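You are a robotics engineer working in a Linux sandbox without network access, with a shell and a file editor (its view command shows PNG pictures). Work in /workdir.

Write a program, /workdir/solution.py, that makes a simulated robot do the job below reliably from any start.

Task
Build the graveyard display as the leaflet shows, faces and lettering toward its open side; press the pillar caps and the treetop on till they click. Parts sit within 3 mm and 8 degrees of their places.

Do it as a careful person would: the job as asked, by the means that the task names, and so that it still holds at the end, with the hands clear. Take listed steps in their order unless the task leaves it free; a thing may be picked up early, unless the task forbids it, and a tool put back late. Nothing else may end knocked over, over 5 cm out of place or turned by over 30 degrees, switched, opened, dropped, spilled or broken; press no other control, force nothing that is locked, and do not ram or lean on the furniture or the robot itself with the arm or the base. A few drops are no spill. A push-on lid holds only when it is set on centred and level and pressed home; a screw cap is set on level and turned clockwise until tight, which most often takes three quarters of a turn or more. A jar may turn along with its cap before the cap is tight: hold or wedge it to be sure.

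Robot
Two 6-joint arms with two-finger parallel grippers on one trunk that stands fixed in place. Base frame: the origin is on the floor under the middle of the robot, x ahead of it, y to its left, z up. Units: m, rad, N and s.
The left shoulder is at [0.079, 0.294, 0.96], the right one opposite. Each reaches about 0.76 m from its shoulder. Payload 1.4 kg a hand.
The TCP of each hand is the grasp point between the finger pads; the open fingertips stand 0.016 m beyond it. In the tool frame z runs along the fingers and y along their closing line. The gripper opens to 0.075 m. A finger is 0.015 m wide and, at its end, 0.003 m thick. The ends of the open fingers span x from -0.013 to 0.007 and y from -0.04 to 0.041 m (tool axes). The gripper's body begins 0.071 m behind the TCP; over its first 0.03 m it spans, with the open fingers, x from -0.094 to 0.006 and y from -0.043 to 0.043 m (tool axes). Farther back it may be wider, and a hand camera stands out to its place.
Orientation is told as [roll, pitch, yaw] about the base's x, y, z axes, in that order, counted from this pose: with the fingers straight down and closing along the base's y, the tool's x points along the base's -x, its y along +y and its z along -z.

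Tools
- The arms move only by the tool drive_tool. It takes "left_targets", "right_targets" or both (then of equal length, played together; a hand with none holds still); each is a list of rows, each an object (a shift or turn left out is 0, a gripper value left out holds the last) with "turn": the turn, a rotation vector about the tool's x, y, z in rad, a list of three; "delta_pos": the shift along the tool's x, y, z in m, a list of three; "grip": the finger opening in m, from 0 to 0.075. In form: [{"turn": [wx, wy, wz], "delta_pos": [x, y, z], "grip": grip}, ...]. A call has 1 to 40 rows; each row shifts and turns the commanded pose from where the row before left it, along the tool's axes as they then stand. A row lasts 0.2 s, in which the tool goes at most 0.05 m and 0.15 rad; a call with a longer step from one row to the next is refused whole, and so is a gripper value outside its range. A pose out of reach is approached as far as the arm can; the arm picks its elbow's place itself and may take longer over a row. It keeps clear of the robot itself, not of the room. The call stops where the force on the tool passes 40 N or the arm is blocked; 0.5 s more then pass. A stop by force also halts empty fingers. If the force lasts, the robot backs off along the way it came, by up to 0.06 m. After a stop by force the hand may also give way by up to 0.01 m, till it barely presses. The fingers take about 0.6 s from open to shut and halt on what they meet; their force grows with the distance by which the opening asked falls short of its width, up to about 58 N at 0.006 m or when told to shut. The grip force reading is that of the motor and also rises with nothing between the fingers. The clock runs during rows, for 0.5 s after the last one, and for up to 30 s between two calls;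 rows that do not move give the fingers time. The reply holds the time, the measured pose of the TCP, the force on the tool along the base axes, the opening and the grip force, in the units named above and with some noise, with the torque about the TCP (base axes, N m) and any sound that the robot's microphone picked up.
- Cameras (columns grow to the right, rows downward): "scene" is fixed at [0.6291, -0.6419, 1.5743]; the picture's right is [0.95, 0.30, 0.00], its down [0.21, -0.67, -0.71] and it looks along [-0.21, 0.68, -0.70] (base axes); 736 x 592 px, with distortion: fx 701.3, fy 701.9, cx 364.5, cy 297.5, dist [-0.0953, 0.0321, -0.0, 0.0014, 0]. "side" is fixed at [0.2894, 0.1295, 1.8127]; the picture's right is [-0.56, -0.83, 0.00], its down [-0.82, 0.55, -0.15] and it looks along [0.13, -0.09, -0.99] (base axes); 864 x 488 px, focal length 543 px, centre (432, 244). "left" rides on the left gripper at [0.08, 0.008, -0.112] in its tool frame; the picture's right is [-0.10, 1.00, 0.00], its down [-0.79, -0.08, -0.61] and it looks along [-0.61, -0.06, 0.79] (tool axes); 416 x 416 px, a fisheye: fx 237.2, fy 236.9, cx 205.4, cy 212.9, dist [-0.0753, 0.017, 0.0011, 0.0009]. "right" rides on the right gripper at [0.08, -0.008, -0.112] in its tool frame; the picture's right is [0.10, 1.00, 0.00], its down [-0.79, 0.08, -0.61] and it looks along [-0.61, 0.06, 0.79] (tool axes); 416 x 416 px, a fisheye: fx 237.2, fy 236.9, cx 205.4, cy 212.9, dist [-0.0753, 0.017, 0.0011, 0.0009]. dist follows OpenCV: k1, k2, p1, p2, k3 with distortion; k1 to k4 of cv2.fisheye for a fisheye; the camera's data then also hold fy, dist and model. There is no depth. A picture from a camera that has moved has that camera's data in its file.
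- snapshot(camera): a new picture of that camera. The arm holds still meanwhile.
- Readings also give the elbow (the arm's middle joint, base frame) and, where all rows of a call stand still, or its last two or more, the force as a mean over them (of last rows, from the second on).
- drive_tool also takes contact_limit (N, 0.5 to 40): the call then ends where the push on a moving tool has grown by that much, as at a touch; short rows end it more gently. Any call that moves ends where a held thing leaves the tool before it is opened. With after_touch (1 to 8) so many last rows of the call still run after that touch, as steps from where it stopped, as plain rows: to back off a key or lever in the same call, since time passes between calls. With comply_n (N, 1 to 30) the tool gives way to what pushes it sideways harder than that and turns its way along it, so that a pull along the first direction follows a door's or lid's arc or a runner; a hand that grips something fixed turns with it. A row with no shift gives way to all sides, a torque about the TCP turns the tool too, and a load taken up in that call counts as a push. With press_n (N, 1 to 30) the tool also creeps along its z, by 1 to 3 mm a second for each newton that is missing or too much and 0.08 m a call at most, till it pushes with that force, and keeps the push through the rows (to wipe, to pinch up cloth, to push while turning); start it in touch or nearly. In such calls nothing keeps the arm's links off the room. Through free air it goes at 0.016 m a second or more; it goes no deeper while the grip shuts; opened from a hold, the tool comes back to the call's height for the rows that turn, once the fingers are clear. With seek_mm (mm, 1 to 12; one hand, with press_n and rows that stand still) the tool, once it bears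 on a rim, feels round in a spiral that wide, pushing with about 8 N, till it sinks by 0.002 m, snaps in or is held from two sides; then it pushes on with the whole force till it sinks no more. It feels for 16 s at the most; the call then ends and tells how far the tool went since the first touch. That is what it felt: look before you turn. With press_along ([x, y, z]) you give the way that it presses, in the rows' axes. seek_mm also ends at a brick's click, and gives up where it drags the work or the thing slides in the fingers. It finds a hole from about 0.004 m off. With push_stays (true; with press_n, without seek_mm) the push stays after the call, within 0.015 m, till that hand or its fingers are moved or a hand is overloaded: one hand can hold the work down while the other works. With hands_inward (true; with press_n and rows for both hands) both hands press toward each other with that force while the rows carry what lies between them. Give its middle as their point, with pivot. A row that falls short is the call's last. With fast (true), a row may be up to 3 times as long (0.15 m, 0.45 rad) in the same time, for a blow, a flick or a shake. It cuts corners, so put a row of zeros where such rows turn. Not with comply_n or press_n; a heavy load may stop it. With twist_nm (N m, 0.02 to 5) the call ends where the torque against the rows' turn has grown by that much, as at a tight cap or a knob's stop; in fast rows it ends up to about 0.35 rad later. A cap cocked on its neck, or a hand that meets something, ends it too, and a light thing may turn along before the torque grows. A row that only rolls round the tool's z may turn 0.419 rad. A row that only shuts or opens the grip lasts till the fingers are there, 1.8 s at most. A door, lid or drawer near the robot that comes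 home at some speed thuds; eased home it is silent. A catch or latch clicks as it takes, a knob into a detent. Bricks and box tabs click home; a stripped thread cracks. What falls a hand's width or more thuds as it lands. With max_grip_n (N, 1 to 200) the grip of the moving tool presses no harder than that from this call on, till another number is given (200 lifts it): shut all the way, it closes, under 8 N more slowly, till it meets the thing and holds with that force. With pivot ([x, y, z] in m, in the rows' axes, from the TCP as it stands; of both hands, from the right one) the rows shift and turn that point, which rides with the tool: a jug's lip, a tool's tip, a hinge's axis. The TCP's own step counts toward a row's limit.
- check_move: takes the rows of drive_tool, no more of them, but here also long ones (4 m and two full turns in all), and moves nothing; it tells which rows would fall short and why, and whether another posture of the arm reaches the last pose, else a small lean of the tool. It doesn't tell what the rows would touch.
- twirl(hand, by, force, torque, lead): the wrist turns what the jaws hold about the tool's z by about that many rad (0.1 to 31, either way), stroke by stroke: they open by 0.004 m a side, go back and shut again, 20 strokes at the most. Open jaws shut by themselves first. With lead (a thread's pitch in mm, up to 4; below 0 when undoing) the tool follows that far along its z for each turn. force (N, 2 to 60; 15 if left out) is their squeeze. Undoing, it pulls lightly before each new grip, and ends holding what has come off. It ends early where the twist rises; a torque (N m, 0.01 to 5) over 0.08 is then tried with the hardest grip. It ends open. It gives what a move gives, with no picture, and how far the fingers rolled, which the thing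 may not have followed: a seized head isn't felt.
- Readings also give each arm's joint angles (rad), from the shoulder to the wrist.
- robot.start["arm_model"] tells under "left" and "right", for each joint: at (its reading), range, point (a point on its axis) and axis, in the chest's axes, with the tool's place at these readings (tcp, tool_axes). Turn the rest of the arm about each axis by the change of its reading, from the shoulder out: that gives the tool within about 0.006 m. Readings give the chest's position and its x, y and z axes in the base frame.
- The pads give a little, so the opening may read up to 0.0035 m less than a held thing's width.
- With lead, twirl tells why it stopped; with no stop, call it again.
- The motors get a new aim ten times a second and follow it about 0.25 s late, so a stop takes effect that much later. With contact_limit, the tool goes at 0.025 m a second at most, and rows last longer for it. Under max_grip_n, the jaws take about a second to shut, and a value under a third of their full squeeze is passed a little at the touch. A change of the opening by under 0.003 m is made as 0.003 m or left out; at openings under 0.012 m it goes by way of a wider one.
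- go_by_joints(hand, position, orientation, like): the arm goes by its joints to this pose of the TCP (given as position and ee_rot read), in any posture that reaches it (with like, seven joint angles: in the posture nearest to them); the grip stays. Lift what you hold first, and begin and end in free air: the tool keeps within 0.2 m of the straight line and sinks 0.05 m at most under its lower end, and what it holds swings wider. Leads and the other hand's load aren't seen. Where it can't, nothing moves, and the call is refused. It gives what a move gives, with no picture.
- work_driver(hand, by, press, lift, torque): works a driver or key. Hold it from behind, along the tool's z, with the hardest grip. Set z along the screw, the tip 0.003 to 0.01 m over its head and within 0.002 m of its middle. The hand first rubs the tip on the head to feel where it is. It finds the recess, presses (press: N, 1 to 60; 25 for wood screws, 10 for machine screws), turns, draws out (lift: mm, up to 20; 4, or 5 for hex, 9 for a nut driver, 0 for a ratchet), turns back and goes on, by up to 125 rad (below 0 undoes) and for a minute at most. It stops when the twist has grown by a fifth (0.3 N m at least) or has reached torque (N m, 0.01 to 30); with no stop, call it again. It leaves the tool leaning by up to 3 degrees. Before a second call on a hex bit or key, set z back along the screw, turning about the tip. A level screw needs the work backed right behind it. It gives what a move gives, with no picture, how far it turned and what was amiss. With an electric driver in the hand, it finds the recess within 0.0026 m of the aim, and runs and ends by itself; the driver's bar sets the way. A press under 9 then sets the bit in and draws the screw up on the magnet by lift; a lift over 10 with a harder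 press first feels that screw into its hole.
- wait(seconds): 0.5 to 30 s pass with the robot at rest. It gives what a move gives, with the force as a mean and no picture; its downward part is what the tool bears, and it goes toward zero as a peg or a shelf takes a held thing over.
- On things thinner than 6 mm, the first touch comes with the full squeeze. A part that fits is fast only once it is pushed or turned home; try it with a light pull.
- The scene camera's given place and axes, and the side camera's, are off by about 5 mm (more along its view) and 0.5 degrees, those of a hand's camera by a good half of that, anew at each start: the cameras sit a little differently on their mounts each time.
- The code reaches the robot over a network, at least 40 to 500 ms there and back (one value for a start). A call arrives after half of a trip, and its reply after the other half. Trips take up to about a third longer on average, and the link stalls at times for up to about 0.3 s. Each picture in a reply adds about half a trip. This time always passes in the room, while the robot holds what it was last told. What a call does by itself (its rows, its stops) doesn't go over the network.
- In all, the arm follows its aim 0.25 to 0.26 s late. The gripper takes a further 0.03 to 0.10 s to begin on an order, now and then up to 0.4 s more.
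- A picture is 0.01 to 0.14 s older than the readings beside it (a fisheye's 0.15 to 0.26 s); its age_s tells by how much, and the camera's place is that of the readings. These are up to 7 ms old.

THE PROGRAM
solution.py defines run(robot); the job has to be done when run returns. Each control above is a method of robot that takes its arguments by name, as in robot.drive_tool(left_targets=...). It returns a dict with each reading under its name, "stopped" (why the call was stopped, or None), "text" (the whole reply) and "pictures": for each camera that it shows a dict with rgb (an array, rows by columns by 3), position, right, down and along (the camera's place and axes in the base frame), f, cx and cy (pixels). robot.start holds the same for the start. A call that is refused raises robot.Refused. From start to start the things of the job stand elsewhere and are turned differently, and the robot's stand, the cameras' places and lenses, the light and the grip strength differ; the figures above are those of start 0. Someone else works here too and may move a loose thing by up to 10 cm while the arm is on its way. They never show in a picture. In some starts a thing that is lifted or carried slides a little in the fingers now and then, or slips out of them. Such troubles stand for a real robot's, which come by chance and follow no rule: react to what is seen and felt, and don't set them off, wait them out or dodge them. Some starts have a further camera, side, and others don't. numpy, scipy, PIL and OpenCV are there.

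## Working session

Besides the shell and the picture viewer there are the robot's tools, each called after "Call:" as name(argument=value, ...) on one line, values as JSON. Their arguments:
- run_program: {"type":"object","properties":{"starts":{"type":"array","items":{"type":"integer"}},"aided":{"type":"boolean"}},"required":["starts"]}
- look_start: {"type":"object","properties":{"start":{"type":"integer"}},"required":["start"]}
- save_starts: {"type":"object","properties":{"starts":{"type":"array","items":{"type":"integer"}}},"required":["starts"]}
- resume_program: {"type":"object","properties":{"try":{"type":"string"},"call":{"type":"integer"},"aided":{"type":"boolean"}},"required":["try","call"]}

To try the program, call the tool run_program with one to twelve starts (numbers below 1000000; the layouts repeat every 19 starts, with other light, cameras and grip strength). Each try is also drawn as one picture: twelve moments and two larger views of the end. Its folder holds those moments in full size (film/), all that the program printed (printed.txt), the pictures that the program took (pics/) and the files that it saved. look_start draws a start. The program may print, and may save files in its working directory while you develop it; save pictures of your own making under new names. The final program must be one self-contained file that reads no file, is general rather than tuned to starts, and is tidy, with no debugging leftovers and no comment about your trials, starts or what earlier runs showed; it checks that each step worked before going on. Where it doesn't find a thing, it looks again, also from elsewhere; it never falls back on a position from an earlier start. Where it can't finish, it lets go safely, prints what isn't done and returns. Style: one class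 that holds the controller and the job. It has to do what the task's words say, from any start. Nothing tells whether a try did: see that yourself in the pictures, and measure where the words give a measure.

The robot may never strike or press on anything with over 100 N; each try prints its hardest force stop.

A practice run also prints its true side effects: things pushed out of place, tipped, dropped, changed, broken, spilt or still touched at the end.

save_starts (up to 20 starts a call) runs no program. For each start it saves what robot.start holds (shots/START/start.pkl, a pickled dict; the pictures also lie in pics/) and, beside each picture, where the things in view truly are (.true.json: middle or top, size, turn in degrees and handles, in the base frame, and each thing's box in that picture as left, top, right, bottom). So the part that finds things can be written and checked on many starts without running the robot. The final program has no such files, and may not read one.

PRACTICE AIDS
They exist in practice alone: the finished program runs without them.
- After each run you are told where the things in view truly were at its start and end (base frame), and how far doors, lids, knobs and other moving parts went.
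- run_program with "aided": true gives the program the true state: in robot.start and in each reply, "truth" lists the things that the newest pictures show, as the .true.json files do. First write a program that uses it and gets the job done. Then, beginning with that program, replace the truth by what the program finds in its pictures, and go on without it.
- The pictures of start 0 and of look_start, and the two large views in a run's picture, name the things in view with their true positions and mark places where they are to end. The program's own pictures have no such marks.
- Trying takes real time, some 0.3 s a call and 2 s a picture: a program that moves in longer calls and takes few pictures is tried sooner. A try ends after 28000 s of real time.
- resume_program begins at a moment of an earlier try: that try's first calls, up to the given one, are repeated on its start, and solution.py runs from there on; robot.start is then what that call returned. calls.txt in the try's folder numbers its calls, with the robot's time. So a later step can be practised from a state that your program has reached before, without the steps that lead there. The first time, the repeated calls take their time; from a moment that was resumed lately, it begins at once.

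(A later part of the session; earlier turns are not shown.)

```bash
cd /workdir; cat src/d_grasps.py src/e_core.py
```

```text
# ---------------------------------------------------------------- room for the arm

def row_of_balls(start, end, radius, count):
    return np.c_[np.linspace(start, end, count), np.full(count, radius)] * MM


def finger_balls(fine):
    """Balls (x, y, z, radius) that cover the finger on the tool's +y side when the hand is shut."""
    tip, stem = hand_shape(1, 0).solids[:2]
    groups = [(skin(model([tip]), 0.0035 if fine else 0.01), 0), (skin(model([stem]), 0.009 if fine else 0.02), 1.5 * MM)]
    return np.vstack([np.c_[points, np.full(len(points), radius)] for points, radius in groups]
                     + [row_of_balls((-70, y, -67), (-96, y, -67), 6, 4) for y in (8, 20)])


FINGER_BALLS = {fine: finger_balls(fine) for fine in (False, True)}
PALM_BALLS = np.vstack([row_of_balls((-2, y, -81), (-88, y, -81), 12, 6) for y in (-34, -12, 12, 34)]
                       + [row_of_balls((-44, 0, -100), (-44, 0, -175), 32, 4), row_of_balls((-82, 0, -98), (0, 0, 0), 18, 1)])
LINK_BALLS = [(1, row_of_balls((0, 0, 130), (0, 0, 264), 42, 4)), (2, row_of_balls((-55, 0, 30), (-60, 0, 245), 38, 7)),
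              (3, row_of_balls((0, 0, 40), (-62, 0, 68), 43, 2))]


def hand_balls(sides, gap, fine):
    """Balls that cover the hand, with the camera as it sits on the given sides, in the tool's frame."""
    finger = FINGER_BALLS[fine] + [0, gap / 2, 0, 0]
    cameras = [row_of_balls((-10, 0, -112), (75, 8 * side, -121), 8, 9) for side in sides]
    cameras += [row_of_balls((88.5, 9 * side, -123), (0, 0, 0), 17, 1) for side in sides]
    return np.vstack([finger, finger * [1, -1, 1, 1], PALM_BALLS] + cameras)


def carried(places, balls):
    """The middles of the balls for each of many poses, as x, y and z tables."""
    rows = np.moveaxis(places[:, :3], 1, 0).astype(np.float32)
    return rows @ np.c_[balls[:, :3], np.ones(len(balls))].T.astype(np.float32)


def make_obstacle(shape, place, margin=0.0):
    solids = moved(shape.solids, place)
    lows, highs = (np.array([pick(part.corners, 0) for part in solids]) for pick in (np.min, np.max))
    return Record(solids=solids, lows=lows, highs=highs, margin=margin)


def clearance(middles, radii, obstacles, horizon=0.02):
    """For each row of balls, the least room between them and the obstacles, up to a horizon."""
    room = np.full(middles.shape[1], horizon)
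    low, high = (middles - radii).min(2), (middles + radii).max(2)
    for obstacle in obstacles:
        reach = horizon + obstacle.margin
        start, end = obstacle.lows.min(0)[:, None] - reach, obstacle.highs.max(0)[:, None] + reach
        rows = np.flatnonzero(np.all((high > start) & (low < end), 0))
        if not len(rows):
            continue
        near = middles[:, rows]
        row, ball = np.nonzero(np.all((near + radii > start[..., None]) & (near - radii < end[..., None]), 0))
        points = near[:, row, ball]
        gaps = np.full(len(row), reach)
        for part, start, end in zip(obstacle.solids, obstacle.lows, obstacle.highs):
            boxed = np.maximum(start[:, None] - points, points - end[:, None]).max(0) - radii[ball]
            close = np.flatnonzero(boxed < gaps)
            outside = (part.normals @ points[:, close] - part.offsets[:, None]).max(0) - radii[ball[close]]
            gaps[close] = np.minimum(gaps[close], np.maximum(outside, boxed[close]))
        np.minimum.at(room, rows[row], gaps - obstacle.margin)
    return room


# ---------------------------------------------------------------- grasps

PAD_SPOTS = np.array([(-0.5, 0, 10.5), (-2, 0, 4)]) * MM
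OPENING = 9 * MM
STAND_OFF = 45 * MM
HOVER = 26 * MM
FENCE_LEANS = (0, -12, 12, -22, 22, -32, 32, -42, 42)


def grasp_table(kind):
    """All ways to pinch a kind, by family and variant. Any variant of a family leaves the thing held alike."""
    if kind.grasps:
        return kind.grasps
    leans = FENCE_LEANS if kind.name == "fence" else (0,)
    variants = np.array([(2 * np.pi * k / kind.turns, lean * DEG) for k in range(kind.turns) for lean in leans])
    spins = np.array([pose(rotation=rot_z(spin)) for spin in variants[:, 0]])
    families = []
    for middle, yaw, width in kind.pinches:
        yaws = np.arange(12, 372, 15) if yaw is None else np.arange(yaw, yaw + 360, 90 if kind.turns == 4 else 180)
        for closing in yaws[yaws - yaws[0] < 360 / kind.turns]:
            for tilt in np.arange(-180, 180, 10):
                for spot in PAD_SPOTS:
                    attitude = hand_turn((closing - 90) * DEG, tilt * DEG)
                    tools = [pose(np.multiply(middle, MM), rot_x(lean * DEG) @ attitude) @ pose(-spot) for lean in leans]
                    families.append((tools, width * MM, spot))
    tools = spins @ np.tile([family[0] for family in families], (1, kind.turns, 1, 1))
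    widths, spots = (np.array([family[k] for family in families]) for k in (1, 2))
    openings = widths[:, None] + OPENING + 0.024 * np.abs(np.sin(variants[:, 1]))
    costs = np.zeros(openings.shape) + np.abs(variants[:, 1]) / (8 * DEG)
    own = [make_obstacle(kind.bulk, np.eye(4))]
    for width in np.unique(widths):
        rows = np.flatnonzero(widths == width)
        for gap, back, needed in ((width + OPENING, 0, 1.5), (width + OPENING, 0.012, 1.5), (width + OPENING, 0.026, 1.5),
                                  (width, 0, -1.6)):
            balls = hand_balls((-1, 1), gap, True)
            room = clearance(carried(tools[rows, 0] @ pose((0, 0, -back)), balls), balls[:, 3], own, 0.002)
            costs[rows[room < needed * MM]] = np.inf
    kept = np.isfinite(costs[:, 0])
    held = spins @ tools[:, :1]
    costs += 8 * np.abs(held[:, :1, 0, 3] + (held[:, :1, :3, :3] @ spots[:, None, :, None])[..., 0, 0])
    kind.grasps = Record(tools=tools[kept], held=held[kept], openings=openings[kept], costs=costs[kept],
                         widths=widths[kept], spots=spots[kept], leaning=variants[:, 1] != 0)
    return kind.grasps


def resting(shape, rotation, x, y, floor=TABLE):
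    """The pose of a shape that is turned so and lies on a floor with its middle over x, y."""
    middle = rotation @ shape.middle
    return pose((x - middle[0], y - middle[1], floor - (shape.corners @ rotation[2]).min()), rotation)


# ---------------------------------------------------------------- the controller and the job

class Builder:
    """Builds the graveyard display. One filter estimates the arms' flaws and the places of all things."""

    def __init__(self, robot):
        self.robot = robot
        self.covariance = np.zeros((0, 0))
        self.frames = []
        self.things = []
        self.plinth = self.rack = None
        self.seated = {}
        self.reserved = []
        self.chance = np.random.default_rng(0)
        self.arms = [self.add_arm("left", 1), self.add_arm("right", -1)]
        self.read(robot.start)

    # ------------------------------------------------------------ estimation

    def add_state(self, covariance):
        first = len(self.covariance)
        self.covariance = block_diag(self.covariance, covariance)
        return slice(first, len(self.covariance))

    def add_frame(self, parent, place, spreads):
        frame = Record(slot=self.add_state(np.diag(np.square(spreads))), parent=parent, place=place)
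        self.frames.append(frame)
        return frame

    def add_arm(self, name, side):
        start = self.robot.start
        angles = np.array(start[name + "_joint angles"])[JOINT_READINGS]
        arm = Record(slot=self.add_state(np.diag(FLAW_SPREADS ** 2)), name=name, side=side, flaws=FLAW_MEANS.copy(),
                     angles=angles, command=angles, doubt=0.3, way=np.zeros(6), bias=np.zeros(3), held=None,
                     lens=make_lens(start["pictures"][name]), cast=np.ones(3), parked=False, pinch=None)
        arm.root = self.add_frame(None, nudged(arm_root(side), np.array([0, 0, 0, 0, -0.011, 0])),
                                  [1 * MM, 1 * MM, 3 * MM, 0.007, 0.007, 0.001])
        arm.camera = self.add_frame(arm, CAMERA_MOUNTS[side], [3.5 * MM, 3.5 * MM, 4.5 * MM, 0.005, 0.005, 0.005])
        return arm

    def add_thing(self, kind, place, spreads):
        thing = self.add_frame(None, place, spreads)
        thing.kind, thing.shape, thing.lost = kind, kind.shape, False
        self.things.append(thing)
        return thing

    def locate(self, frame):
        """The pose of a frame (of an arm: its tool) in the room, and how it depends on the filter's state."""
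        if frame is None:
            return np.eye(4), np.zeros((6, len(self.covariance)))
        if hasattr(frame, "angles"):
            table = flaw_table(frame.side, frame.angles, frame.way)
            joints = arm_frames(frame.side, frame.angles + table @ frame.flaws)
            parent, local, own = frame.root, joints[6], arm_jacobian(frame.side, joints) @ table
        else:
            parent, local, own = frame.parent, frame.place, np.eye(6)
        base, jacobian = self.locate(parent)
        place = base @ local
        jacobian = lever(place[:3, 3] - base[:3, 3]) @ jacobian
        jacobian[:, frame.slot] = both(base[:3, :3]) @ own
        return place, jacobian

    def where(self, frame):
        return self.locate(frame)[0]

    def relate(self, origin, frame):
        """Like locate, but as seen from another frame."""
        base, base_jacobian = self.locate(origin)
        place, jacobian = self.locate(frame)
        return (inverse(base) @ place,
                both(base[:3, :3].T) @ (jacobian - lever(place[:3, 3] - base[:3, 3]) @ base_jacobian))

    def attach(self, thing, parent):
        thing.place, jacobian = self.relate(parent, thing)
        thing.parent = parent
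        self.covariance[thing.slot] = jacobian @ self.covariance
        self.covariance[:, thing.slot] = self.covariance @ jacobian.T

    def loosen(self, thing, spreads, about=None):
        """Allow that a thing has moved by so much (mm and degrees), turning about a point in its parent's frame."""
        back = lever(np.zeros(3) if about is None else thing.place[:3, 3] - about)
        self.covariance[thing.slot, thing.slot] += back @ np.diag(np.square(np.multiply(spreads, UNITS))) @ back.T

    def reset(self, thing, parent, place, spreads, about=None):
        thing.parent, thing.place, thing.lost = parent, place, False
        self.covariance[thing.slot] = self.covariance[:, thing.slot] = 0
        self.loosen(thing, spreads, about)

    def fuse(self, sightings):
        """Take in sightings: each gives evidence on the pose of a frame as seen from its origin."""
        information = block_diag(*[s.information for s in sightings])
        total = np.zeros(len(self.covariance))
        for _ in range(3):
            relations = [self.relate(s.origin, s.frame) for s in sightings]
            jacobian = np.vstack([r[1] for r in relations])
            pull = np.concatenate([s.pull + s.information @ difference(s.place, r[0])
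                                   for s, r in zip(sightings, relations)])
            shared = self.covariance @ jacobian.T
            gain = shared @ np.linalg.inv(np.eye(len(pull)) + information @ jacobian @ shared)
            step = gain @ (pull + information @ jacobian @ total) - total
            total += step
            for arm in self.arms:
                arm.flaws += step[arm.slot]
            for frame in self.frames:
                frame.place = nudged(frame.place, step[frame.slot])
            if np.abs(step).max() < 0.003:
                break
        self.covariance -= gain @ information @ shared.T
        self.covariance = (self.covariance + self.covariance.T) / 2

    # ------------------------------------------------------------ readings and motion

    def read(self, reply):
        for arm in self.arms:
            name = arm.name + "_"
            angles = np.array(reply[name + "joint angles"])[JOINT_READINGS]
            arm.position = np.array(reply[name + "position"]) - arm_root(arm.side)[:3, 3]
            frames = arm_frames(arm.side, angles)
            slope = arm_jacobian(arm.side, frames)[:3]
            angles = angles + slope.T @ np.linalg.solve(slope @ slope.T + 0.01 * np.eye(3),
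                                                        arm.position - arm.bias - frames[6, :3, 3])
            change = angles - arm.angles
            if np.abs(change).max() > 0.003 or norm(slope @ change) > 0.4 * MM:
                arm.way = np.where(np.abs(change) > 0.003, np.sign(change), arm.way)
                arm.angles = angles
                self.wander(arm, np.exp(-norm(change) / 0.6))
            arm.gap = reply[name + "finger_gap"]
            arm.squeeze = reply[name + "grip_force"]
            arm.force = np.array(reply.get(name + "mean force") or reply[name + "ft_force"])

    def wander(self, arm, kept):
        own = slice(arm.slot.start, arm.slot.start + 6)
        arm.flaws[:6] *= kept
        self.covariance[own] *= kept
        self.covariance[:, own] *= kept
        self.covariance[own, own] += np.diag((1 - kept * kept) * FLAW_SPREADS[:6] ** 2)

    def readings_for(self, arm, tool, way):
        """The joint readings at which the tool truly has this pose."""
        q = solve_arm(arm.side, inverse(arm.root.place) @ tool)[0]
        return q - flaw_table(arm.side, q - arm.flaws[6:12], way) @ arm.flaws

    def send(self, arm, commands, grip=None, **options):
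        """Drive through commanded joint angles, one row each."""
        poses = [arm_frames(arm.side, q)[6] for q in [arm.command] + list(commands)]
        steps = [inverse(a) @ b for a, b in zip(poses, poses[1:])]
        rows = [{"delta_pos": step[:3, 3].round(7).tolist(), "turn": turn_vector(step[:3, :3]).round(7).tolist()}
                for step in steps]
        if grip is not None:
            rows[0]["grip"] = float(grip)
        reply = self.robot.drive_tool(**{arm.name + "_targets": rows}, **options)
        arm.command = commands[-1]
        self.read(reply)
        return reply

    def follow(self, arm, path, rest=0, free=True, **options):
        """Move along joint readings, one row each, leading each joint by its friction.

        The end of a free move shows how far the command that the robot holds has drifted."""
        way = np.sign(arm.command - arm.angles)
        commands, before, run = [], arm.angles, np.zeros(6)
        for i, q in enumerate(path):
            ahead = path[min(i + 2, len(path) - 1)] - before
            way = np.where(np.abs(ahead) > 0.002, np.sign(ahead), way)
            run = np.where(way * (q - before) >= 0, run, 0) + q - before
            commands.append(q + way * JOINT_LAG)
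            before = q
        commands = self.paced(arm, commands) + commands[-1:] * rest
        for first in range(0, len(commands), 40):
            reply = self.send(arm, commands[first:first + 40], **options)
            self.note("reply", reply)
            if reply["stopped"] or "out of reach" in reply["text"]:
                arm.command, arm.doubt = arm.angles + arm.way * JOINT_LAG, 1.0
                if arm.held and "left the tool" in reply["text"]:
                    self.attach(arm.held, None)
                    arm.held.lost, arm.held = True, None
                    raise RuntimeError("a part slipped out of the fingers")
                return reply
        if free:
            arm.command = arm.command + arm.doubt * (np.abs(run) > 0.04) * (arm.angles - path[-1])
            arm.doubt = max(0.25, 0.6 * arm.doubt)
        return reply

    @staticmethod
    def paced(arm, commands):
        """The commands, with others put in where a step is too long for a row."""
        out = [arm.command]
        for q in commands:
            start = out[-1]
            for count in range(1, 99):
                between = np.linspace(start, q, count + 1)
                poses = [arm_frames(arm.side, b)[6] for b in between]
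                steps = np.array([difference(a, b) for a, b in zip(poses, poses[1:])])
                if np.linalg.norm(steps[:, :3], axis=1).max() < 0.045 and np.linalg.norm(steps[:, 3:], axis=1).max() < 0.14:
                    break
            out += list(between[1:])
        return out[1:]

    def swing(self, arm, tool, rest=0, **options):
        """Move the tool to a pose, all joints evenly."""
        goal = self.readings_for(arm, tool, np.zeros(6))
        goal = self.readings_for(arm, tool, np.sign(goal - arm.angles))
        return self.follow(arm, [goal], rest, **options)

    def glide(self, arm, tool, rows=4, rest=0, **options):
        """Move the tool to a pose in a straight line, easing in."""
        start = self.where(arm)
        step = difference(tool, start)
        way = np.sign(self.readings_for(arm, tool, arm.way) - arm.angles)
        shares = np.sin(np.linspace(0, np.pi / 2, rows + 1)[1:])
        return self.follow(arm, [self.readings_for(arm, nudged(start, k * step), way) for k in shares], rest, **options)

    def land(self, arm, tool, point, lift, rest=1):
        """Come down on a pose from a little off it, turning about a point on the way.

        Every joint then moves enough for its friction to act alike each time."""
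        goal = solve_arm(arm.side, inverse(arm.root.place) @ tool)[0]
        axes = joint_axes(arm.side, arm.root.place @ arm_frames(arm.side, goal))[3:]
        starts = np.array([shifted(turned_about(tool, point, 1.8 * DEG * np.dot(signs, axes)), lift)
                           for signs in product((-1, 1), repeat=3)])
        postures, strain = self.strain(arm, starts)
        moving = np.minimum(np.abs(postures - goal) / JOINT_LAG, 3).min(1)
        if self.where(arm)[2, 3] < tool[2, 3]:
            self.glide(arm, shifted(self.where(arm), 0.7 * lift), 2, free=False)
        self.glide(arm, starts[np.argmax(moving - 0.2 * np.minimum(strain, 50))], 3, free=False)
        self.glide(arm, tool, 8, rest, free=False)

    def press(self, arm, angles, force, point):
        """Command what makes the joints' springs push with this force at a point of the tool."""
        frames = arm.root.place @ arm_frames(arm.side, self.posture(arm))
        torques = (lever(point - frames[6, :3, 3]) @ arm_jacobian(arm.side, frames))[:3].T @ force
        goal = angles + torques / JOINT_STIFFNESS
        reply = self.send(arm, self.paced(arm, np.linspace(arm.command, goal, 4)[1:]) + [goal] * 2)
        if reply["stopped"]:
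            arm.command, arm.doubt = arm.angles, 1.0
        return reply

    def set_grip(self, arm, gap, **options):
        return self.send(arm, [arm.command], grip=gap, **options)

    # ------------------------------------------------------------ seeing

    def snapshot(self, arm):
        picture = self.robot.snapshot(camera=arm.name)["pictures"][arm.name]
        tool = inverse(arm_root(arm.side)) @ given_pose(picture) @ inverse(CAMERA_MOUNTS[arm.side])
        arm.angles, arm.bias = solve_arm(arm.side, tool)[0], arm.position - tool[:3, 3]
        view = Record(arm=arm, lens=arm.lens, image=picture["rgb"].astype(np.float32), pose=self.where(arm.camera),
                      cast=arm.cast, usable=arm.lens.usable.copy())
        palm = draw(arm.lens, [Record(shape=PALM, place=inverse(arm.camera.place))], (0, 0, *view.usable.shape), False)
        view.usable &= cv2.dilate((palm[1][0] > 0).astype(np.uint8), np.ones((15, 15))) == 0
        return view

    def study_hand(self, arm):
        """Find how the camera sits on the hand from the fingers in its picture."""
        view = self.snapshot(arm)
        place = inverse(arm.camera.place)
        hand = Record(shape=hand_shape(arm.side, arm.gap), place=place,
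                      prior=(place, np.diag(np.array([0.004] * 3 + [0.005] * 3) ** -2)),
                      roughness=lambda _: np.diag(np.array([0.5 * MM] * 3 + [0.003] * 3) ** 2))
        copy = match(view, [hand], (40, 150, 390, 370), [5, 5, 4, 3, 2, 2, 1, 1, 0, 0, 0])
        self.fuse([sighting(arm.camera, arm, **vars(hand.evidence))])
        return view, copy

    def fit(self, view, thing):
        """Fit one thing's model to a view, starting from what the filter expects."""
        arm, lens = view.arm, view.lens
        place, jacobian = self.relate(arm.camera, thing)
        spread = jacobian @ self.covariance @ jacobian.T + np.diag(np.array([0.3 * MM] * 3 + [0.003] * 3) ** 2)
        corners = apply(place, thing.shape.frame)
        values, vectors = np.linalg.eigh(spread)
        doubt = max(np.abs(to_pixels(lens, apply(nudged(place, v), thing.shape.frame)) - to_pixels(lens, corners)).mean()
                    for v in (vectors * np.sqrt(values)).T)
        box = pixel_box(lens, corners, 8 + 4 * min(doubt, 8))
        if box is None:
            return None
        own = list(thing.shape.solids)
        scenery = []
        for other in self.things:
            if other.parent is thing:
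                own += moved(other.shape.solids, other.place)
            elif other is not thing:
                seen = inverse(view.pose) @ self.where(other)
                if pixel_box(lens, apply(seen, other.shape.frame), 0, box):
                    scenery += moved(other.shape.solids, seen)
        body = Record(shape=model(moved(own, np.eye(4))), place=place, prior=(place, np.linalg.inv(2 * spread)),
                      roughness=lambda place: model_spread(thing, place))
        bodies = [body, Record(shape=hand_shape(arm.side, arm.gap + 1.2 * MM * bool(arm.held)), place=inverse(arm.camera.place), prior=None)]
        if scenery:
            bodies.append(Record(shape=model(scenery), place=np.eye(4), prior=None))
        levels = [level for level in (8, 8, 6, 6, 4, 4, 3, 2, 2, 1.5) if level < 2.5 * doubt] + [1, 0.5, 0, 0]
        copy = match(view, bodies, box, levels)
        mine = (copy.spread.get(1, 0) > 0.3) & view.usable[box[1]:box[3], box[0]:box[2]]
        if mine.sum() < 30:
            return None
        found = sighting(arm.camera, thing, **vars(body.evidence))
        found.misfit = float(np.mean(np.log1p(copy.misfit[mine] / 6)))
        found.copy, found.pixels = copy, int(mine.sum())
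        step = difference(body.place, place)
        found.surprise = float(np.sqrt(step @ np.linalg.solve(spread, step)))
        return found

    def look(self, arm, things):
        view = self.snapshot(arm)
        results = []
        for thing in things:
            view.pose = self.where(arm.camera)
            found = self.fit(view, thing)
            if found and found.misfit < 0.6:
                self.fuse([found])
            results.append(found)
        return view, results

    def track(self, view, thing, slack, about=None):
        """Update a thing's pose from a view, allowing for a move by the slack if need be. Tells whether it is there."""
        view.pose = self.where(view.arm.camera)
        found = self.fit(view, thing)
        if found and (found.misfit > 0.8 or found.surprise > 4.5):
            self.loosen(thing, slack, about)
            found = self.fit(view, thing)
        self.note("track", view, thing, found)
        if found and found.misfit < 0.9:
            self.fuse([found])
            return True
        return False

    def note(self, *what):
        pass
```

```bash
cd /workdir; cat src/f_plan.py src/g_handle.py
```

```text
    # ------------------------------------------------------------ planning

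    def obstacles(self, without=()):
        """All that an arm must keep clear of, but for the table's top and the other arm."""
        out = [make_obstacle(BEAM, np.eye(4), 0.02)]
        if self.rack:
            out.append(make_obstacle(FURNITURE, self.where(self.rack), 0.005))
        return out + [make_obstacle(thing.kind.bulk, self.where(thing), 0.005 if thing.kind.name == "leaflet" else 0.0)
                      for thing in self.things if thing not in without and not thing.lost]

    def other(self, arm):
        return self.arms[arm is self.arms[0]]

    def arm_obstacle(self, arm):
        middles, radii = self.arm_balls(arm, self.posture(arm)[None], arm.gap, False)
        corners = middles[:, 0].T[:, None] + radii[:, None, None] * np.vstack([np.eye(3), -np.eye(3)])
        return make_obstacle(model([solid(corners.reshape(-1, 3) / MM, "hand")]), np.eye(4), 0.03)

    @staticmethod
    def posture(arm):
        return arm.angles + flaw_table(arm.side, arm.angles, arm.way) @ arm.flaws

    @staticmethod
    def arm_balls(arm, postures, gap, fine, load=None):
        frames = arm.root.place @ arm_frames(arm.side, postures)
        groups = LINK_BALLS + [(6, hand_balls([arm.side], gap, fine))]
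        if load is not None:
            groups.append((6, np.c_[load, np.zeros(len(load))]))
        return (np.concatenate([carried(frames[:, link], balls) for link, balls in groups], 2),
                np.concatenate([balls[:, 3] for _, balls in groups]).astype(np.float32))

    def room_for(self, arm, postures, gap, obstacles, fine=True, load=None, horizon=0.012):
        """The room that the arm has in each posture. The fingertips may come closer to the table than to things."""
        middles, radii = self.arm_balls(arm, postures, gap, fine, load)
        over_table = (middles[2] - radii - TABLE + np.where(radii > 0, 0, 4 * MM * fine)).min(1)
        from_root = (np.hypot(*(middles[:2, :, 13:] - arm.root.place[:2, 3, None, None])) - radii[13:] - 0.085).min(1)
        return np.min([over_table, from_root, clearance(middles, radii, obstacles, horizon)], 0)

    @staticmethod
    def strain(arm, tools):
        """Postures for tool poses, and a cost that grows without bound toward the ends of the arm's range."""
        postures, spare = solve_arm(arm.side, inverse(arm.root.place) @ tools)
        margin = np.minimum(postures - JOINT_LOW - np.maximum(arm.flaws[6:12], 0),
                            JOINT_HIGH - postures + np.minimum(arm.flaws[6:12], 0)).min(-1)
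        with np.errstate(divide="ignore"):
            cost = 0.05 / np.maximum(margin - 0.03, 0) + 0.08 / np.sqrt(np.maximum(spare - 0.5 * MM, 0))
        return postures, cost

    def make_station(self, grasps, place, care=1.0, extra=0.0, source=False, rise=STAND_OFF):
        """A pose at which a thing is taken up or put down, with hopeful costs of all grasps of both arms there."""
        tools = place @ grasps.tools
        hopeful = (np.abs((place @ grasps.held)[..., 2, 1]) < 0.3) & (tools[..., 2, 2] < -0.15) & (source | ~grasps.leaning)
        tools = tools[hopeful]
        lowest = np.min([tools[:, 2] @ point - radius for point, radius in (
            ((0.0885, 0, -0.123, 1), 0.02), ((-0.097, 0, -0.065, 1), 0.008), ((0, 0, 0.015, 1), 0))], 0)
        shared = (grasps.costs[hopeful] + extra + care * 2.5 * (1 + tools[:, 2, 2]) + np.where(lowest < TABLE, np.inf, 0)
                  + 12 * np.abs((place @ grasps.held)[..., 2, 1][hopeful]))
        costs = np.full((2,) + hopeful.shape, np.inf, np.float32)
        for row, arm in zip(costs, self.arms):
            row[hopeful] = shared + care * self.strain(arm, tools)[1]
        return Record(place=place, costs=costs, checked=np.isinf(costs), best=costs.min(2), settles=None, rise=rise)

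    def check_station(self, station, grasps, index, beyond, obstacles):
        """Replace the most promising hopeful costs of one arm at a station by true ones."""
        arm = self.arms[index]
        promise = np.where(station.checked[index], np.inf, station.costs[index] + beyond[:, None]).ravel()
        chosen = np.argsort(promise)[:40]
        families, variants = np.unravel_index(chosen[np.isfinite(promise[chosen])], grasps.costs.shape)
        for opening in np.unique(grasps.openings[families, variants]):
            at = tuple(k[grasps.openings[families, variants] == opening] for k in (families, variants))
            tools = station.place @ grasps.tools[at]
            ways = [tools] + [way for k in (0.4, 1) for way in (tools @ pose(-Z * k * STAND_OFF), pose(Z * k * station.rise) @ tools)]
            postures, strain = self.strain(arm, np.array(ways))
            room = self.room_for(arm, postures.reshape(-1, 6), opening, obstacles).reshape(len(ways), -1).min(0)
            with np.errstate(divide="ignore"):
                station.costs[index][at] += 3 * MM / np.maximum(room - 0.7 * MM, 0) - 0.26 + 0.2 * (strain.max(0) - strain[0])
            station.checked[index][at] = True
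        station.best = station.costs.min(2)

    def free_spots(self, thing, obstacles):
        """Roomy spots on the table: one near each arm and one between them."""
        grid = np.stack(np.meshgrid(np.arange(-0.08, 0.48, 0.01), np.arange(-0.205, 0.05, 0.01), [0.008]), -1)
        points = apply(self.where(self.rack), grid.reshape(-1, 3))
        room = clearance(points.T[..., None], np.zeros(1), obstacles + self.reserved, 0.07) - thing.shape.radius
        spots = []
        for wish in ((0.42, 0.2), (0.42, -0.2), (0.38, 0.0)):
            score = np.where(room > 0.008, room - 0.2 * np.linalg.norm(points[:, :2] - wish, axis=1), -np.inf)
            for spot in spots:
                score[np.linalg.norm(points[:, :2] - spot, axis=1) < 0.05] = -np.inf
            if np.isfinite(score.max()):
                spots.append(points[score.argmax(), :2])
        return spots

    def stopovers(self, thing, grasps, obstacles):
        """Stations on the table where the thing can be set down and taken anew."""
        kind, stations = thing.kind, []
        now = self.where(thing)[2, :3]
        ups = [] if kind.name == "fence" else [Z, now] if now[2] < 0.9 and thing.parent is None else [Z]
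        if now[2] < -0.5 or thing is self.arms[0].held or thing is self.arms[1].held:
            ups += kind.rests[1:] if ups else []
        for x, y in self.free_spots(thing, obstacles):
            for up in ups:
                for yaw in np.arange(0, 360 / kind.turns if up is Z else 360, 30) * DEG:
                    stations.append(self.make_station(grasps, resting(thing.shape, rot_z(yaw) @ turn(least_turn(up, Z)), x, y), 0.5))
                if up is Z and now[2] < 0.5 and kind.rights:
                    upright = stations[-1]
                    for yaw in np.arange(0, 360, 30) * DEG:
                        for lean in np.array([X, Y][:1 if kind.turns == ROUND else 2]) * kind.rights * DEG:
                            stations.append(self.make_station(grasps, resting(thing.shape, rot_z(yaw) @ turn(lean), x, y), 0.5, 1.0))
                            stations[-1].settles = upright
        return stations

    def plan(self, thing, goals, rise=STAND_OFF, direct=True, grasps=None):
        """The first move of the cheapest way to bring a thing to one of the goal poses, or None."""
        grasps = grasps or grasp_table(thing.kind)
        obstacles = self.obstacles([thing])
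        source = self.make_station(grasps, self.where(thing), 0.5, source=True)
        ends = [self.make_station(grasps, goal, rise=rise) for goal in goals]
        move = self.cheapest(grasps, source, [], ends, True, obstacles) if direct else None
        if move is None or move.cost > 7:
            stops = self.stopovers(thing, grasps, obstacles)
            move = self.cheapest(grasps, source, stops, ends, direct, obstacles) or move
        return move

    def cheapest(self, grasps, source, stops, ends, direct, obstacles):
        for _ in range(60):
            layers = [(ends, np.zeros(len(ends)))]
            onward = [np.min([end.best for end in ends], 0)]
            for _ in range(3 if stops else 0):
                layers.append((stops, np.array([((stop.settles or stop).best + onward[-1]).min() + 2 for stop in stops])))
                onward.append(np.min([stop.best + value for stop, value in zip(*layers[-1])], 0))
            totals = [(source.best + cost).min() if direct or level else np.inf for level, cost in enumerate(onward)]
            if not np.isfinite(min(totals)):
                return None
            station, moves, sure = source, [], True
            for level in range(int(np.argmin(totals)), -1, -1):
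                index, family = np.unravel_index((station.best + onward[level]).argmin(), station.best.shape)
                stations, values = layers[level]
                target = stations[np.argmin([other.best[index, family] for other in stations] + values)]
                taking, putting = (s.costs[index, family].argmin() for s in (station, target))
                moves.append(Record(arm=self.arms[index], cost=min(totals), final=level == 0, width=grasps.widths[family],
                                    spot=grasps.spots[family], grasp=grasps.tools[family, taking],
                                    held=grasps.held[family, taking], opening=grasps.openings[family, taking],
                                    leaning=grasps.leaning[taking], goal=target.place,
                                    tool=target.place @ grasps.tools[family, putting]))
                for one, variant, beyond in ((station, taking, onward[level]), (target, putting, station.best)):
                    if not one.checked[index, family, variant]:
                        sure = False
                        self.check_station(one, grasps, index, beyond[index], obstacles)
                station = target.settles or target
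            if sure:
                return moves[0]
        return None

    def route(self, arm, goal, gap):
        """Postures that lead to the goal posture clear of everything, or None."""
        obstacles, start = self.obstacles([arm.held]) + [self.arm_obstacle(self.other(arm))], self.posture(arm)
        load = apply(arm.held.place, arm.held.kind.points) if arm.held else None
        weights = np.array([0.5, 0.5, 0.4, 0.25, 0.2, 0.08])

        def room(postures):
            return self.room_for(arm, postures, gap, obstacles, False, load, 0.03)

        share, lift, fold = self.chance.random((3, 90, 1))
        share = np.clip(2 * share - 0.5, 0, 1)
        nodes = (start + share * (goal - start) + lift ** 2 * [0, -0.9, 0, 0, 0, 0]
                 + (1.3 * fold - 0.3) * lift * [0, -0.4, 0.9, -0.6, 0, 0])
        nodes[60:] += self.chance.normal(size=(30, 6)) * [0.2, 0.1, 0.1, 0.3, 0.3, 0.4]
        nodes = np.clip(nodes, JOINT_LOW + 0.12, JOINT_HIGH - 0.12)
        nodes = np.vstack([start, goal, nodes[room(nodes) > 0.02]])
        at_ends = room(nodes[:2])
        lengths = np.linalg.norm((nodes[:, None] - nodes) * weights, axis=-1)
        costs, checked = lengths + 0.04, set()
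        for _ in range(150):
            total, before = shortest_path(costs, indices=1, return_predecessors=True)
            if total[0] > 100:
                return None
            path = [0]
            while path[-1] != 1:
                path.append(before[path[-1]])
            legs = [leg for leg in zip(path, path[1:]) if leg not in checked]
            if not legs:
                return nodes[path]
            for a, b in legs:
                postures = np.linspace(nodes[a], nodes[b], int(lengths[a, b] / 0.012) + 2)
                from_ends = np.linalg.norm((postures[:, None] - nodes[:2]) * weights, axis=-1)
                wanted = np.minimum(0.028, (at_ends + 0.35 * from_ends).min(1))
                lack = np.max(wanted - room(postures))
                costs[a, b] = costs[b, a] = costs[a, b] + (1000 if lack > max(0.3 * at_ends.min(), 0.002) + 0.003 else 15 * max(lack, 0))
                checked |= {(a, b), (b, a)}
        return None

    # ------------------------------------------------------------ handling

    def travel(self, arm, tool, gap=None, rest=0):
        """Bring the tool to a pose by a clear route, setting the fingers on the way."""
        goal = solve_arm(arm.side, inverse(arm.root.place) @ tool)[0]
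        postures = self.route(arm, goal, arm.gap if gap is None else gap)
        if postures is None:
            raise RuntimeError("no clear route")
        path, before = [], arm.angles
        for posture in postures[1:]:
            q = posture - arm.flaws[6:12]
            q = posture - flaw_table(arm.side, q, np.sign(q - before)) @ arm.flaws
            rows = int(np.max(np.abs(q - before) / [0.05, 0.06, 0.07, 0.1, 0.1, 0.1])) + 2
            path += [before + (q - before) * (0.5 - 0.5 * np.cos(np.pi * k / rows)) for k in range(1, rows + 1)]
            before = q
        arm.parked = False
        self.follow(arm, path, rest, **({} if gap is None else {"grip": gap}))
        if norm(self.where(arm)[:3, 3] - tool[:3, 3]) > 0.012:
            raise RuntimeError("the arm did not get through")

    def park(self, arm):
        if not arm.parked:
            self.travel(arm, pose((0.28, 0.45 * arm.side, 0.98), hand_turn(0, 15 * DEG)))
            arm.parked = True

    def take(self, thing, move):
        """Pinch a thing as the move says and lift it."""
        arm = move.arm
        self.park(self.other(arm))
        expected = self.where(thing)
        self.travel(arm, expected @ move.grasp @ pose(-Z * STAND_OFF), move.opening, 3)
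        self.loosen(thing, (0.5, 0.5, 0, 0, 0, 1))
        if not self.track(self.snapshot(arm), thing, (6, 6, 0.3, 0.5, 0.5, 10)):
            thing.lost = True
            raise RuntimeError(f"the {thing.kind.name} is not where it was")
        tool = self.where(thing) @ move.grasp
        for _ in range(3):
            self.glide(arm, tool @ pose(-Z * 0.55 * STAND_OFF), 2)
            self.glide(arm, tool, 6, 1, free=False)
            self.note("landed", difference(self.where(arm), tool), arm)
            if norm(self.where(arm)[:3, 3] - tool[:3, 3]) < 2 * MM:
                break
        self.set_grip(arm, 0)
        self.note("grip", arm, move)
        if not -4.5 * MM < arm.gap - move.width < (12 if move.leaning else 4) * MM:
            self.release(arm, move.opening)
            raise RuntimeError(f"the fingers did not get the {thing.kind.name}")
        self.attach(thing, arm)
        held = thing.place @ move.held
        middle = apply(held, move.spot)
        thing.place = shifted(turned_about(thing.place, middle, least_turn(held[:3, 1], Y)), -Y * middle[1])
        settled = thing.slot.start + np.array([1, 3, 5])
        self.covariance[settled] = self.covariance[:, settled] = 0
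        arm.held, arm.pinch = thing, middle * [1, 0, 1]
        self.loosen(thing, (0.3, 0.25, 0.3, 0.7, 1, 0.7), arm.pinch)
        self.glide(arm, shifted(self.where(arm), Z * STAND_OFF), 5, 3)
        self.track_held(self.snapshot(arm))

    def release(self, arm, gap):
        """Let go and draw the hand back along its fingers."""
        if arm.held:
            self.attach(arm.held, None)
            arm.held = None
        self.set_grip(arm, gap)
        self.glide(arm, self.where(arm) @ pose(-Z * STAND_OFF), 4, 3)

    def track_held(self, view):
        arm = view.arm
        self.loosen(arm.held, (0.15, 0.03, 0.15, 0.1, 0.3, 0.1), arm.pinch)
        return self.track(view, arm.held, (1, 0.1, 3, 0.5, 4, 0.5), arm.pinch)

    def put_down(self, thing, move):
        """Set the held thing on the table."""
        arm = move.arm
        goal = move.tool @ inverse(move.held)
        self.travel(arm, shifted(goal, Z * 0.03) @ inverse(thing.place))
        self.glide(arm, shifted(goal, -Z * 0.5 * MM) @ inverse(thing.place), 6, 1, free=False)
        self.release(arm, move.opening)
        self.loosen(thing, (1.5, 1.5, 1, 3, 3, 4))
        thing.lost = not self.track(self.snapshot(arm), thing, (6, 6, 1, 5, 5, 10))

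    def seat_pose(self, seat):
        """Where a seat truly is, given how the parts that carry it stand."""
        plinth = self.where(self.plinth)
        place = plinth @ seat.place
        tops = [apply(self.where(self.seated[name]), (0, 0, 0.06)) for name in seat.on]
        if tops:
            place[:2, 3] = np.mean(tops, 0)[:2]
        if len(tops) == 2:
            place[:3, :3] = rot_z(np.arctan2(*(tops[1] - tops[0])[1::-1]))
        return place

    def sight_seat(self, arm, seat):
        view = self.snapshot(arm)
        self.loosen(self.plinth, (0.15, 0.15, 0, 0, 0, 0.1))
        if not self.track(view, self.plinth, (5, 5, 0, 0, 0, 3)):
            self.plinth.lost = True
            raise RuntimeError("the plinth is not where it was")
        for name in seat.on:
            self.loosen(self.seated[name], (0.1, 0.1, 0, 0.15, 0.15, 0.3))
            self.track(view, self.seated[name], (0.3, 0.3, 0.3, 2, 2, 2))
        self.note("held", view, arm.held, self.fit(view, arm.held))

    def likely_gap(self, thing, seat, misses):
        """The shift from the seat that is most likely to fit, given the tool poses that did not."""
        slope = both(self.where(self.plinth)[:3, :3]) @ self.relate(self.plinth, thing)[1]
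        spread = (slope @ self.covariance @ slope.T)[:2, :2]
        grid = np.stack(np.meshgrid(*[np.arange(-24, 25) * 0.25 * MM] * 2), -1)
        belief = 0
        for share, wider in ((0.7, spread + np.eye(2) * (0.35 * MM) ** 2), (0.3, 6 * spread + np.eye(2) * (0.8 * MM) ** 2)):
            belief += share / np.sqrt(np.linalg.det(wider)) * np.exp(-0.5 * np.sum(grid @ np.linalg.inv(wider) * grid, -1))
        middle = self.seat_pose(seat)[:2, 3]
        for miss in misses:
            tried = (self.where(self.plinth) @ miss @ thing.place)[:2, 3] - middle
            belief *= 1 - 0.6 * np.exp(-0.5 * np.sum((grid - tried) ** 2, -1) / (0.55 * MM) ** 2)
        return np.r_[grid.reshape(-1, 2)[blurred(belief, 2.5).argmax()], 0]

    def insert(self, thing, seat, move):
        """Lower the held thing into its seat. Where it meets the rim, lift it and try again."""
        arm = move.arm
        spin = pose(rotation=move.goal[:3, :3].T @ (move.tool @ inverse(move.held))[:3, :3])
        spin = pose(rotation=rot_z(wrap(yaw_of(move.goal) - yaw_of(self.seat_pose(seat))))) @ spin

        def tool(height, aside=np.zeros(3)):
            return shifted(self.seat_pose(seat) @ spin, aside + Z * height) @ inverse(thing.place)

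        def offset():
            return self.where(thing)[:3, 3] - self.seat_pose(seat)[:3, 3]

        def bottom(height):
            return self.seat_pose(seat)[:3, 3] + Z * height

        rim, lift = seat.depth, Z * 12 * MM
        self.travel(arm, tool(rim + HOVER))
        trim, gain, misses = np.zeros(3), 0.8, []
        for attempt in range(18):
            looking = attempt % 9 == 0
            height = rim + (7 if looking else 0.5) * MM
            aside = self.likely_gap(thing, seat, misses)
            self.land(arm, tool(height, aside - trim), bottom(height), lift, 3 if looking else 1)
            error = (offset() - aside - Z * height) * [1, 1, looking]
            self.note("hover", offset(), aside, seat, arm)
            trim, gain = trim + gain * error, max(0.3, gain / (1 + gain))
            if looking:
                self.sight_seat(arm, seat)
            elif norm(error) < 1.8 * MM:
                misses.append(self.relate(self.plinth, arm)[0])
                self.glide(arm, shifted(self.where(arm), -Z * (offset()[2] - max(rim - 7 * MM, -2 * MM))), 4, 1, free=False)
                misses.append(self.relate(self.plinth, arm)[0])
                self.note("try", offset(), aside, seat, arm)
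                if seat.clicks:
                    if self.click(thing, seat, arm, offset):
                        return
                elif offset()[2] < rim - 3 * MM:
                    self.glide(arm, shifted(self.where(arm), -Z * (offset()[2] + 4 * MM)), 3 + int(offset()[2] / 0.008), 1, free=False)
                    self.note("down", offset(), aside, seat, arm)
                    if offset()[2] < 3 * MM:
                        return
                    self.glide(arm, shifted(self.where(arm), Z * (rim + 3 * MM - offset()[2])), 3, free=False)
                elif len(misses) <= 2:
                    touching = self.relate(self.plinth, thing)[0]
                    touching[2, 3] += rim - 0.7 * MM - offset()[2]
                    self.fuse([sighting(self.plinth, thing, touching, np.diag([0, 0, (0.7 * MM) ** -2, 0, 0, 0]))])
        self.glide(arm, tool(rim + HOVER), 3)
        raise RuntimeError(f"the {seat.name} does not go in")

    def click(self, thing, seat, arm, offset):
        """Press ever harder on a part that sits on its peg. Tells whether it clicked on."""
        if offset()[2] > seat.depth - 1.5 * MM:
            return False
        point, start = self.where(thing)[:3, 3], arm.angles
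        for force in (6, 11, 16, 21, 26, 32):
            reply = self.press(arm, start, -Z * force, point)
            self.note("press", force, offset() / MM, arm.force, extra(reply), self.err(thing))
            clicked = "snap" in reply["text"] or "click" in reply["text"]
            if clicked or reply["stopped"]:
                break
        self.press(arm, arm.angles, np.zeros(3), point)
        self.note("relieved", offset() / MM, arm.force)
        return clicked

    def place(self, thing, seat, move):
        arm = move.arm
        self.insert(thing, seat, move)
        self.release(arm, move.width + OPENING)
        self.attach(thing, self.plinth)
        spin = wrap(yaw_of(thing.place) - yaw_of(seat.place), 2 * np.pi / thing.kind.turns)
        self.reset(thing, self.plinth, seat.place @ pose(rotation=rot_z(yaw_of(thing.place) - yaw_of(seat.place) - spin * (seat.kind.name != "treetop"))),
                   (0.3, 0.3, 0.3, 1, 1, 2))
        view = self.snapshot(arm)
        self.track(view, self.plinth, (5, 5, 0, 0, 0, 3))
        self.track(view, thing, (3, 3, 5, 6, 6, 6))
        self.note("placed", thing, seat)
        self.seated[seat.name] = thing

    def seat_goals(self, seat):
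        yaws = np.arange(0, 360, 15) * DEG if seat.kind.name == "treetop" else [0]
        return [self.seat_pose(seat) @ pose(rotation=rot_z(yaw)) for yaw in yaws]

    def fill(self, seat):
        """Make the next move toward filling a seat."""
        loose = [thing for thing in self.things if thing.kind is seat.kind and thing not in self.seated.values()]
        for thing in sorted(loose, key=lambda thing: self.where(thing)[0, 3]):
            move = self.plan(thing, self.seat_goals(seat), seat.depth + HOVER)
            self.note("plan", thing, seat, move)
            if move:
                self.take(thing, move)
                if move.final:
                    self.place(thing, seat, move)
                else:
                    self.put_down(thing, move)
                return
        raise RuntimeError(f"no way to bring the {seat.name} to its place")
```

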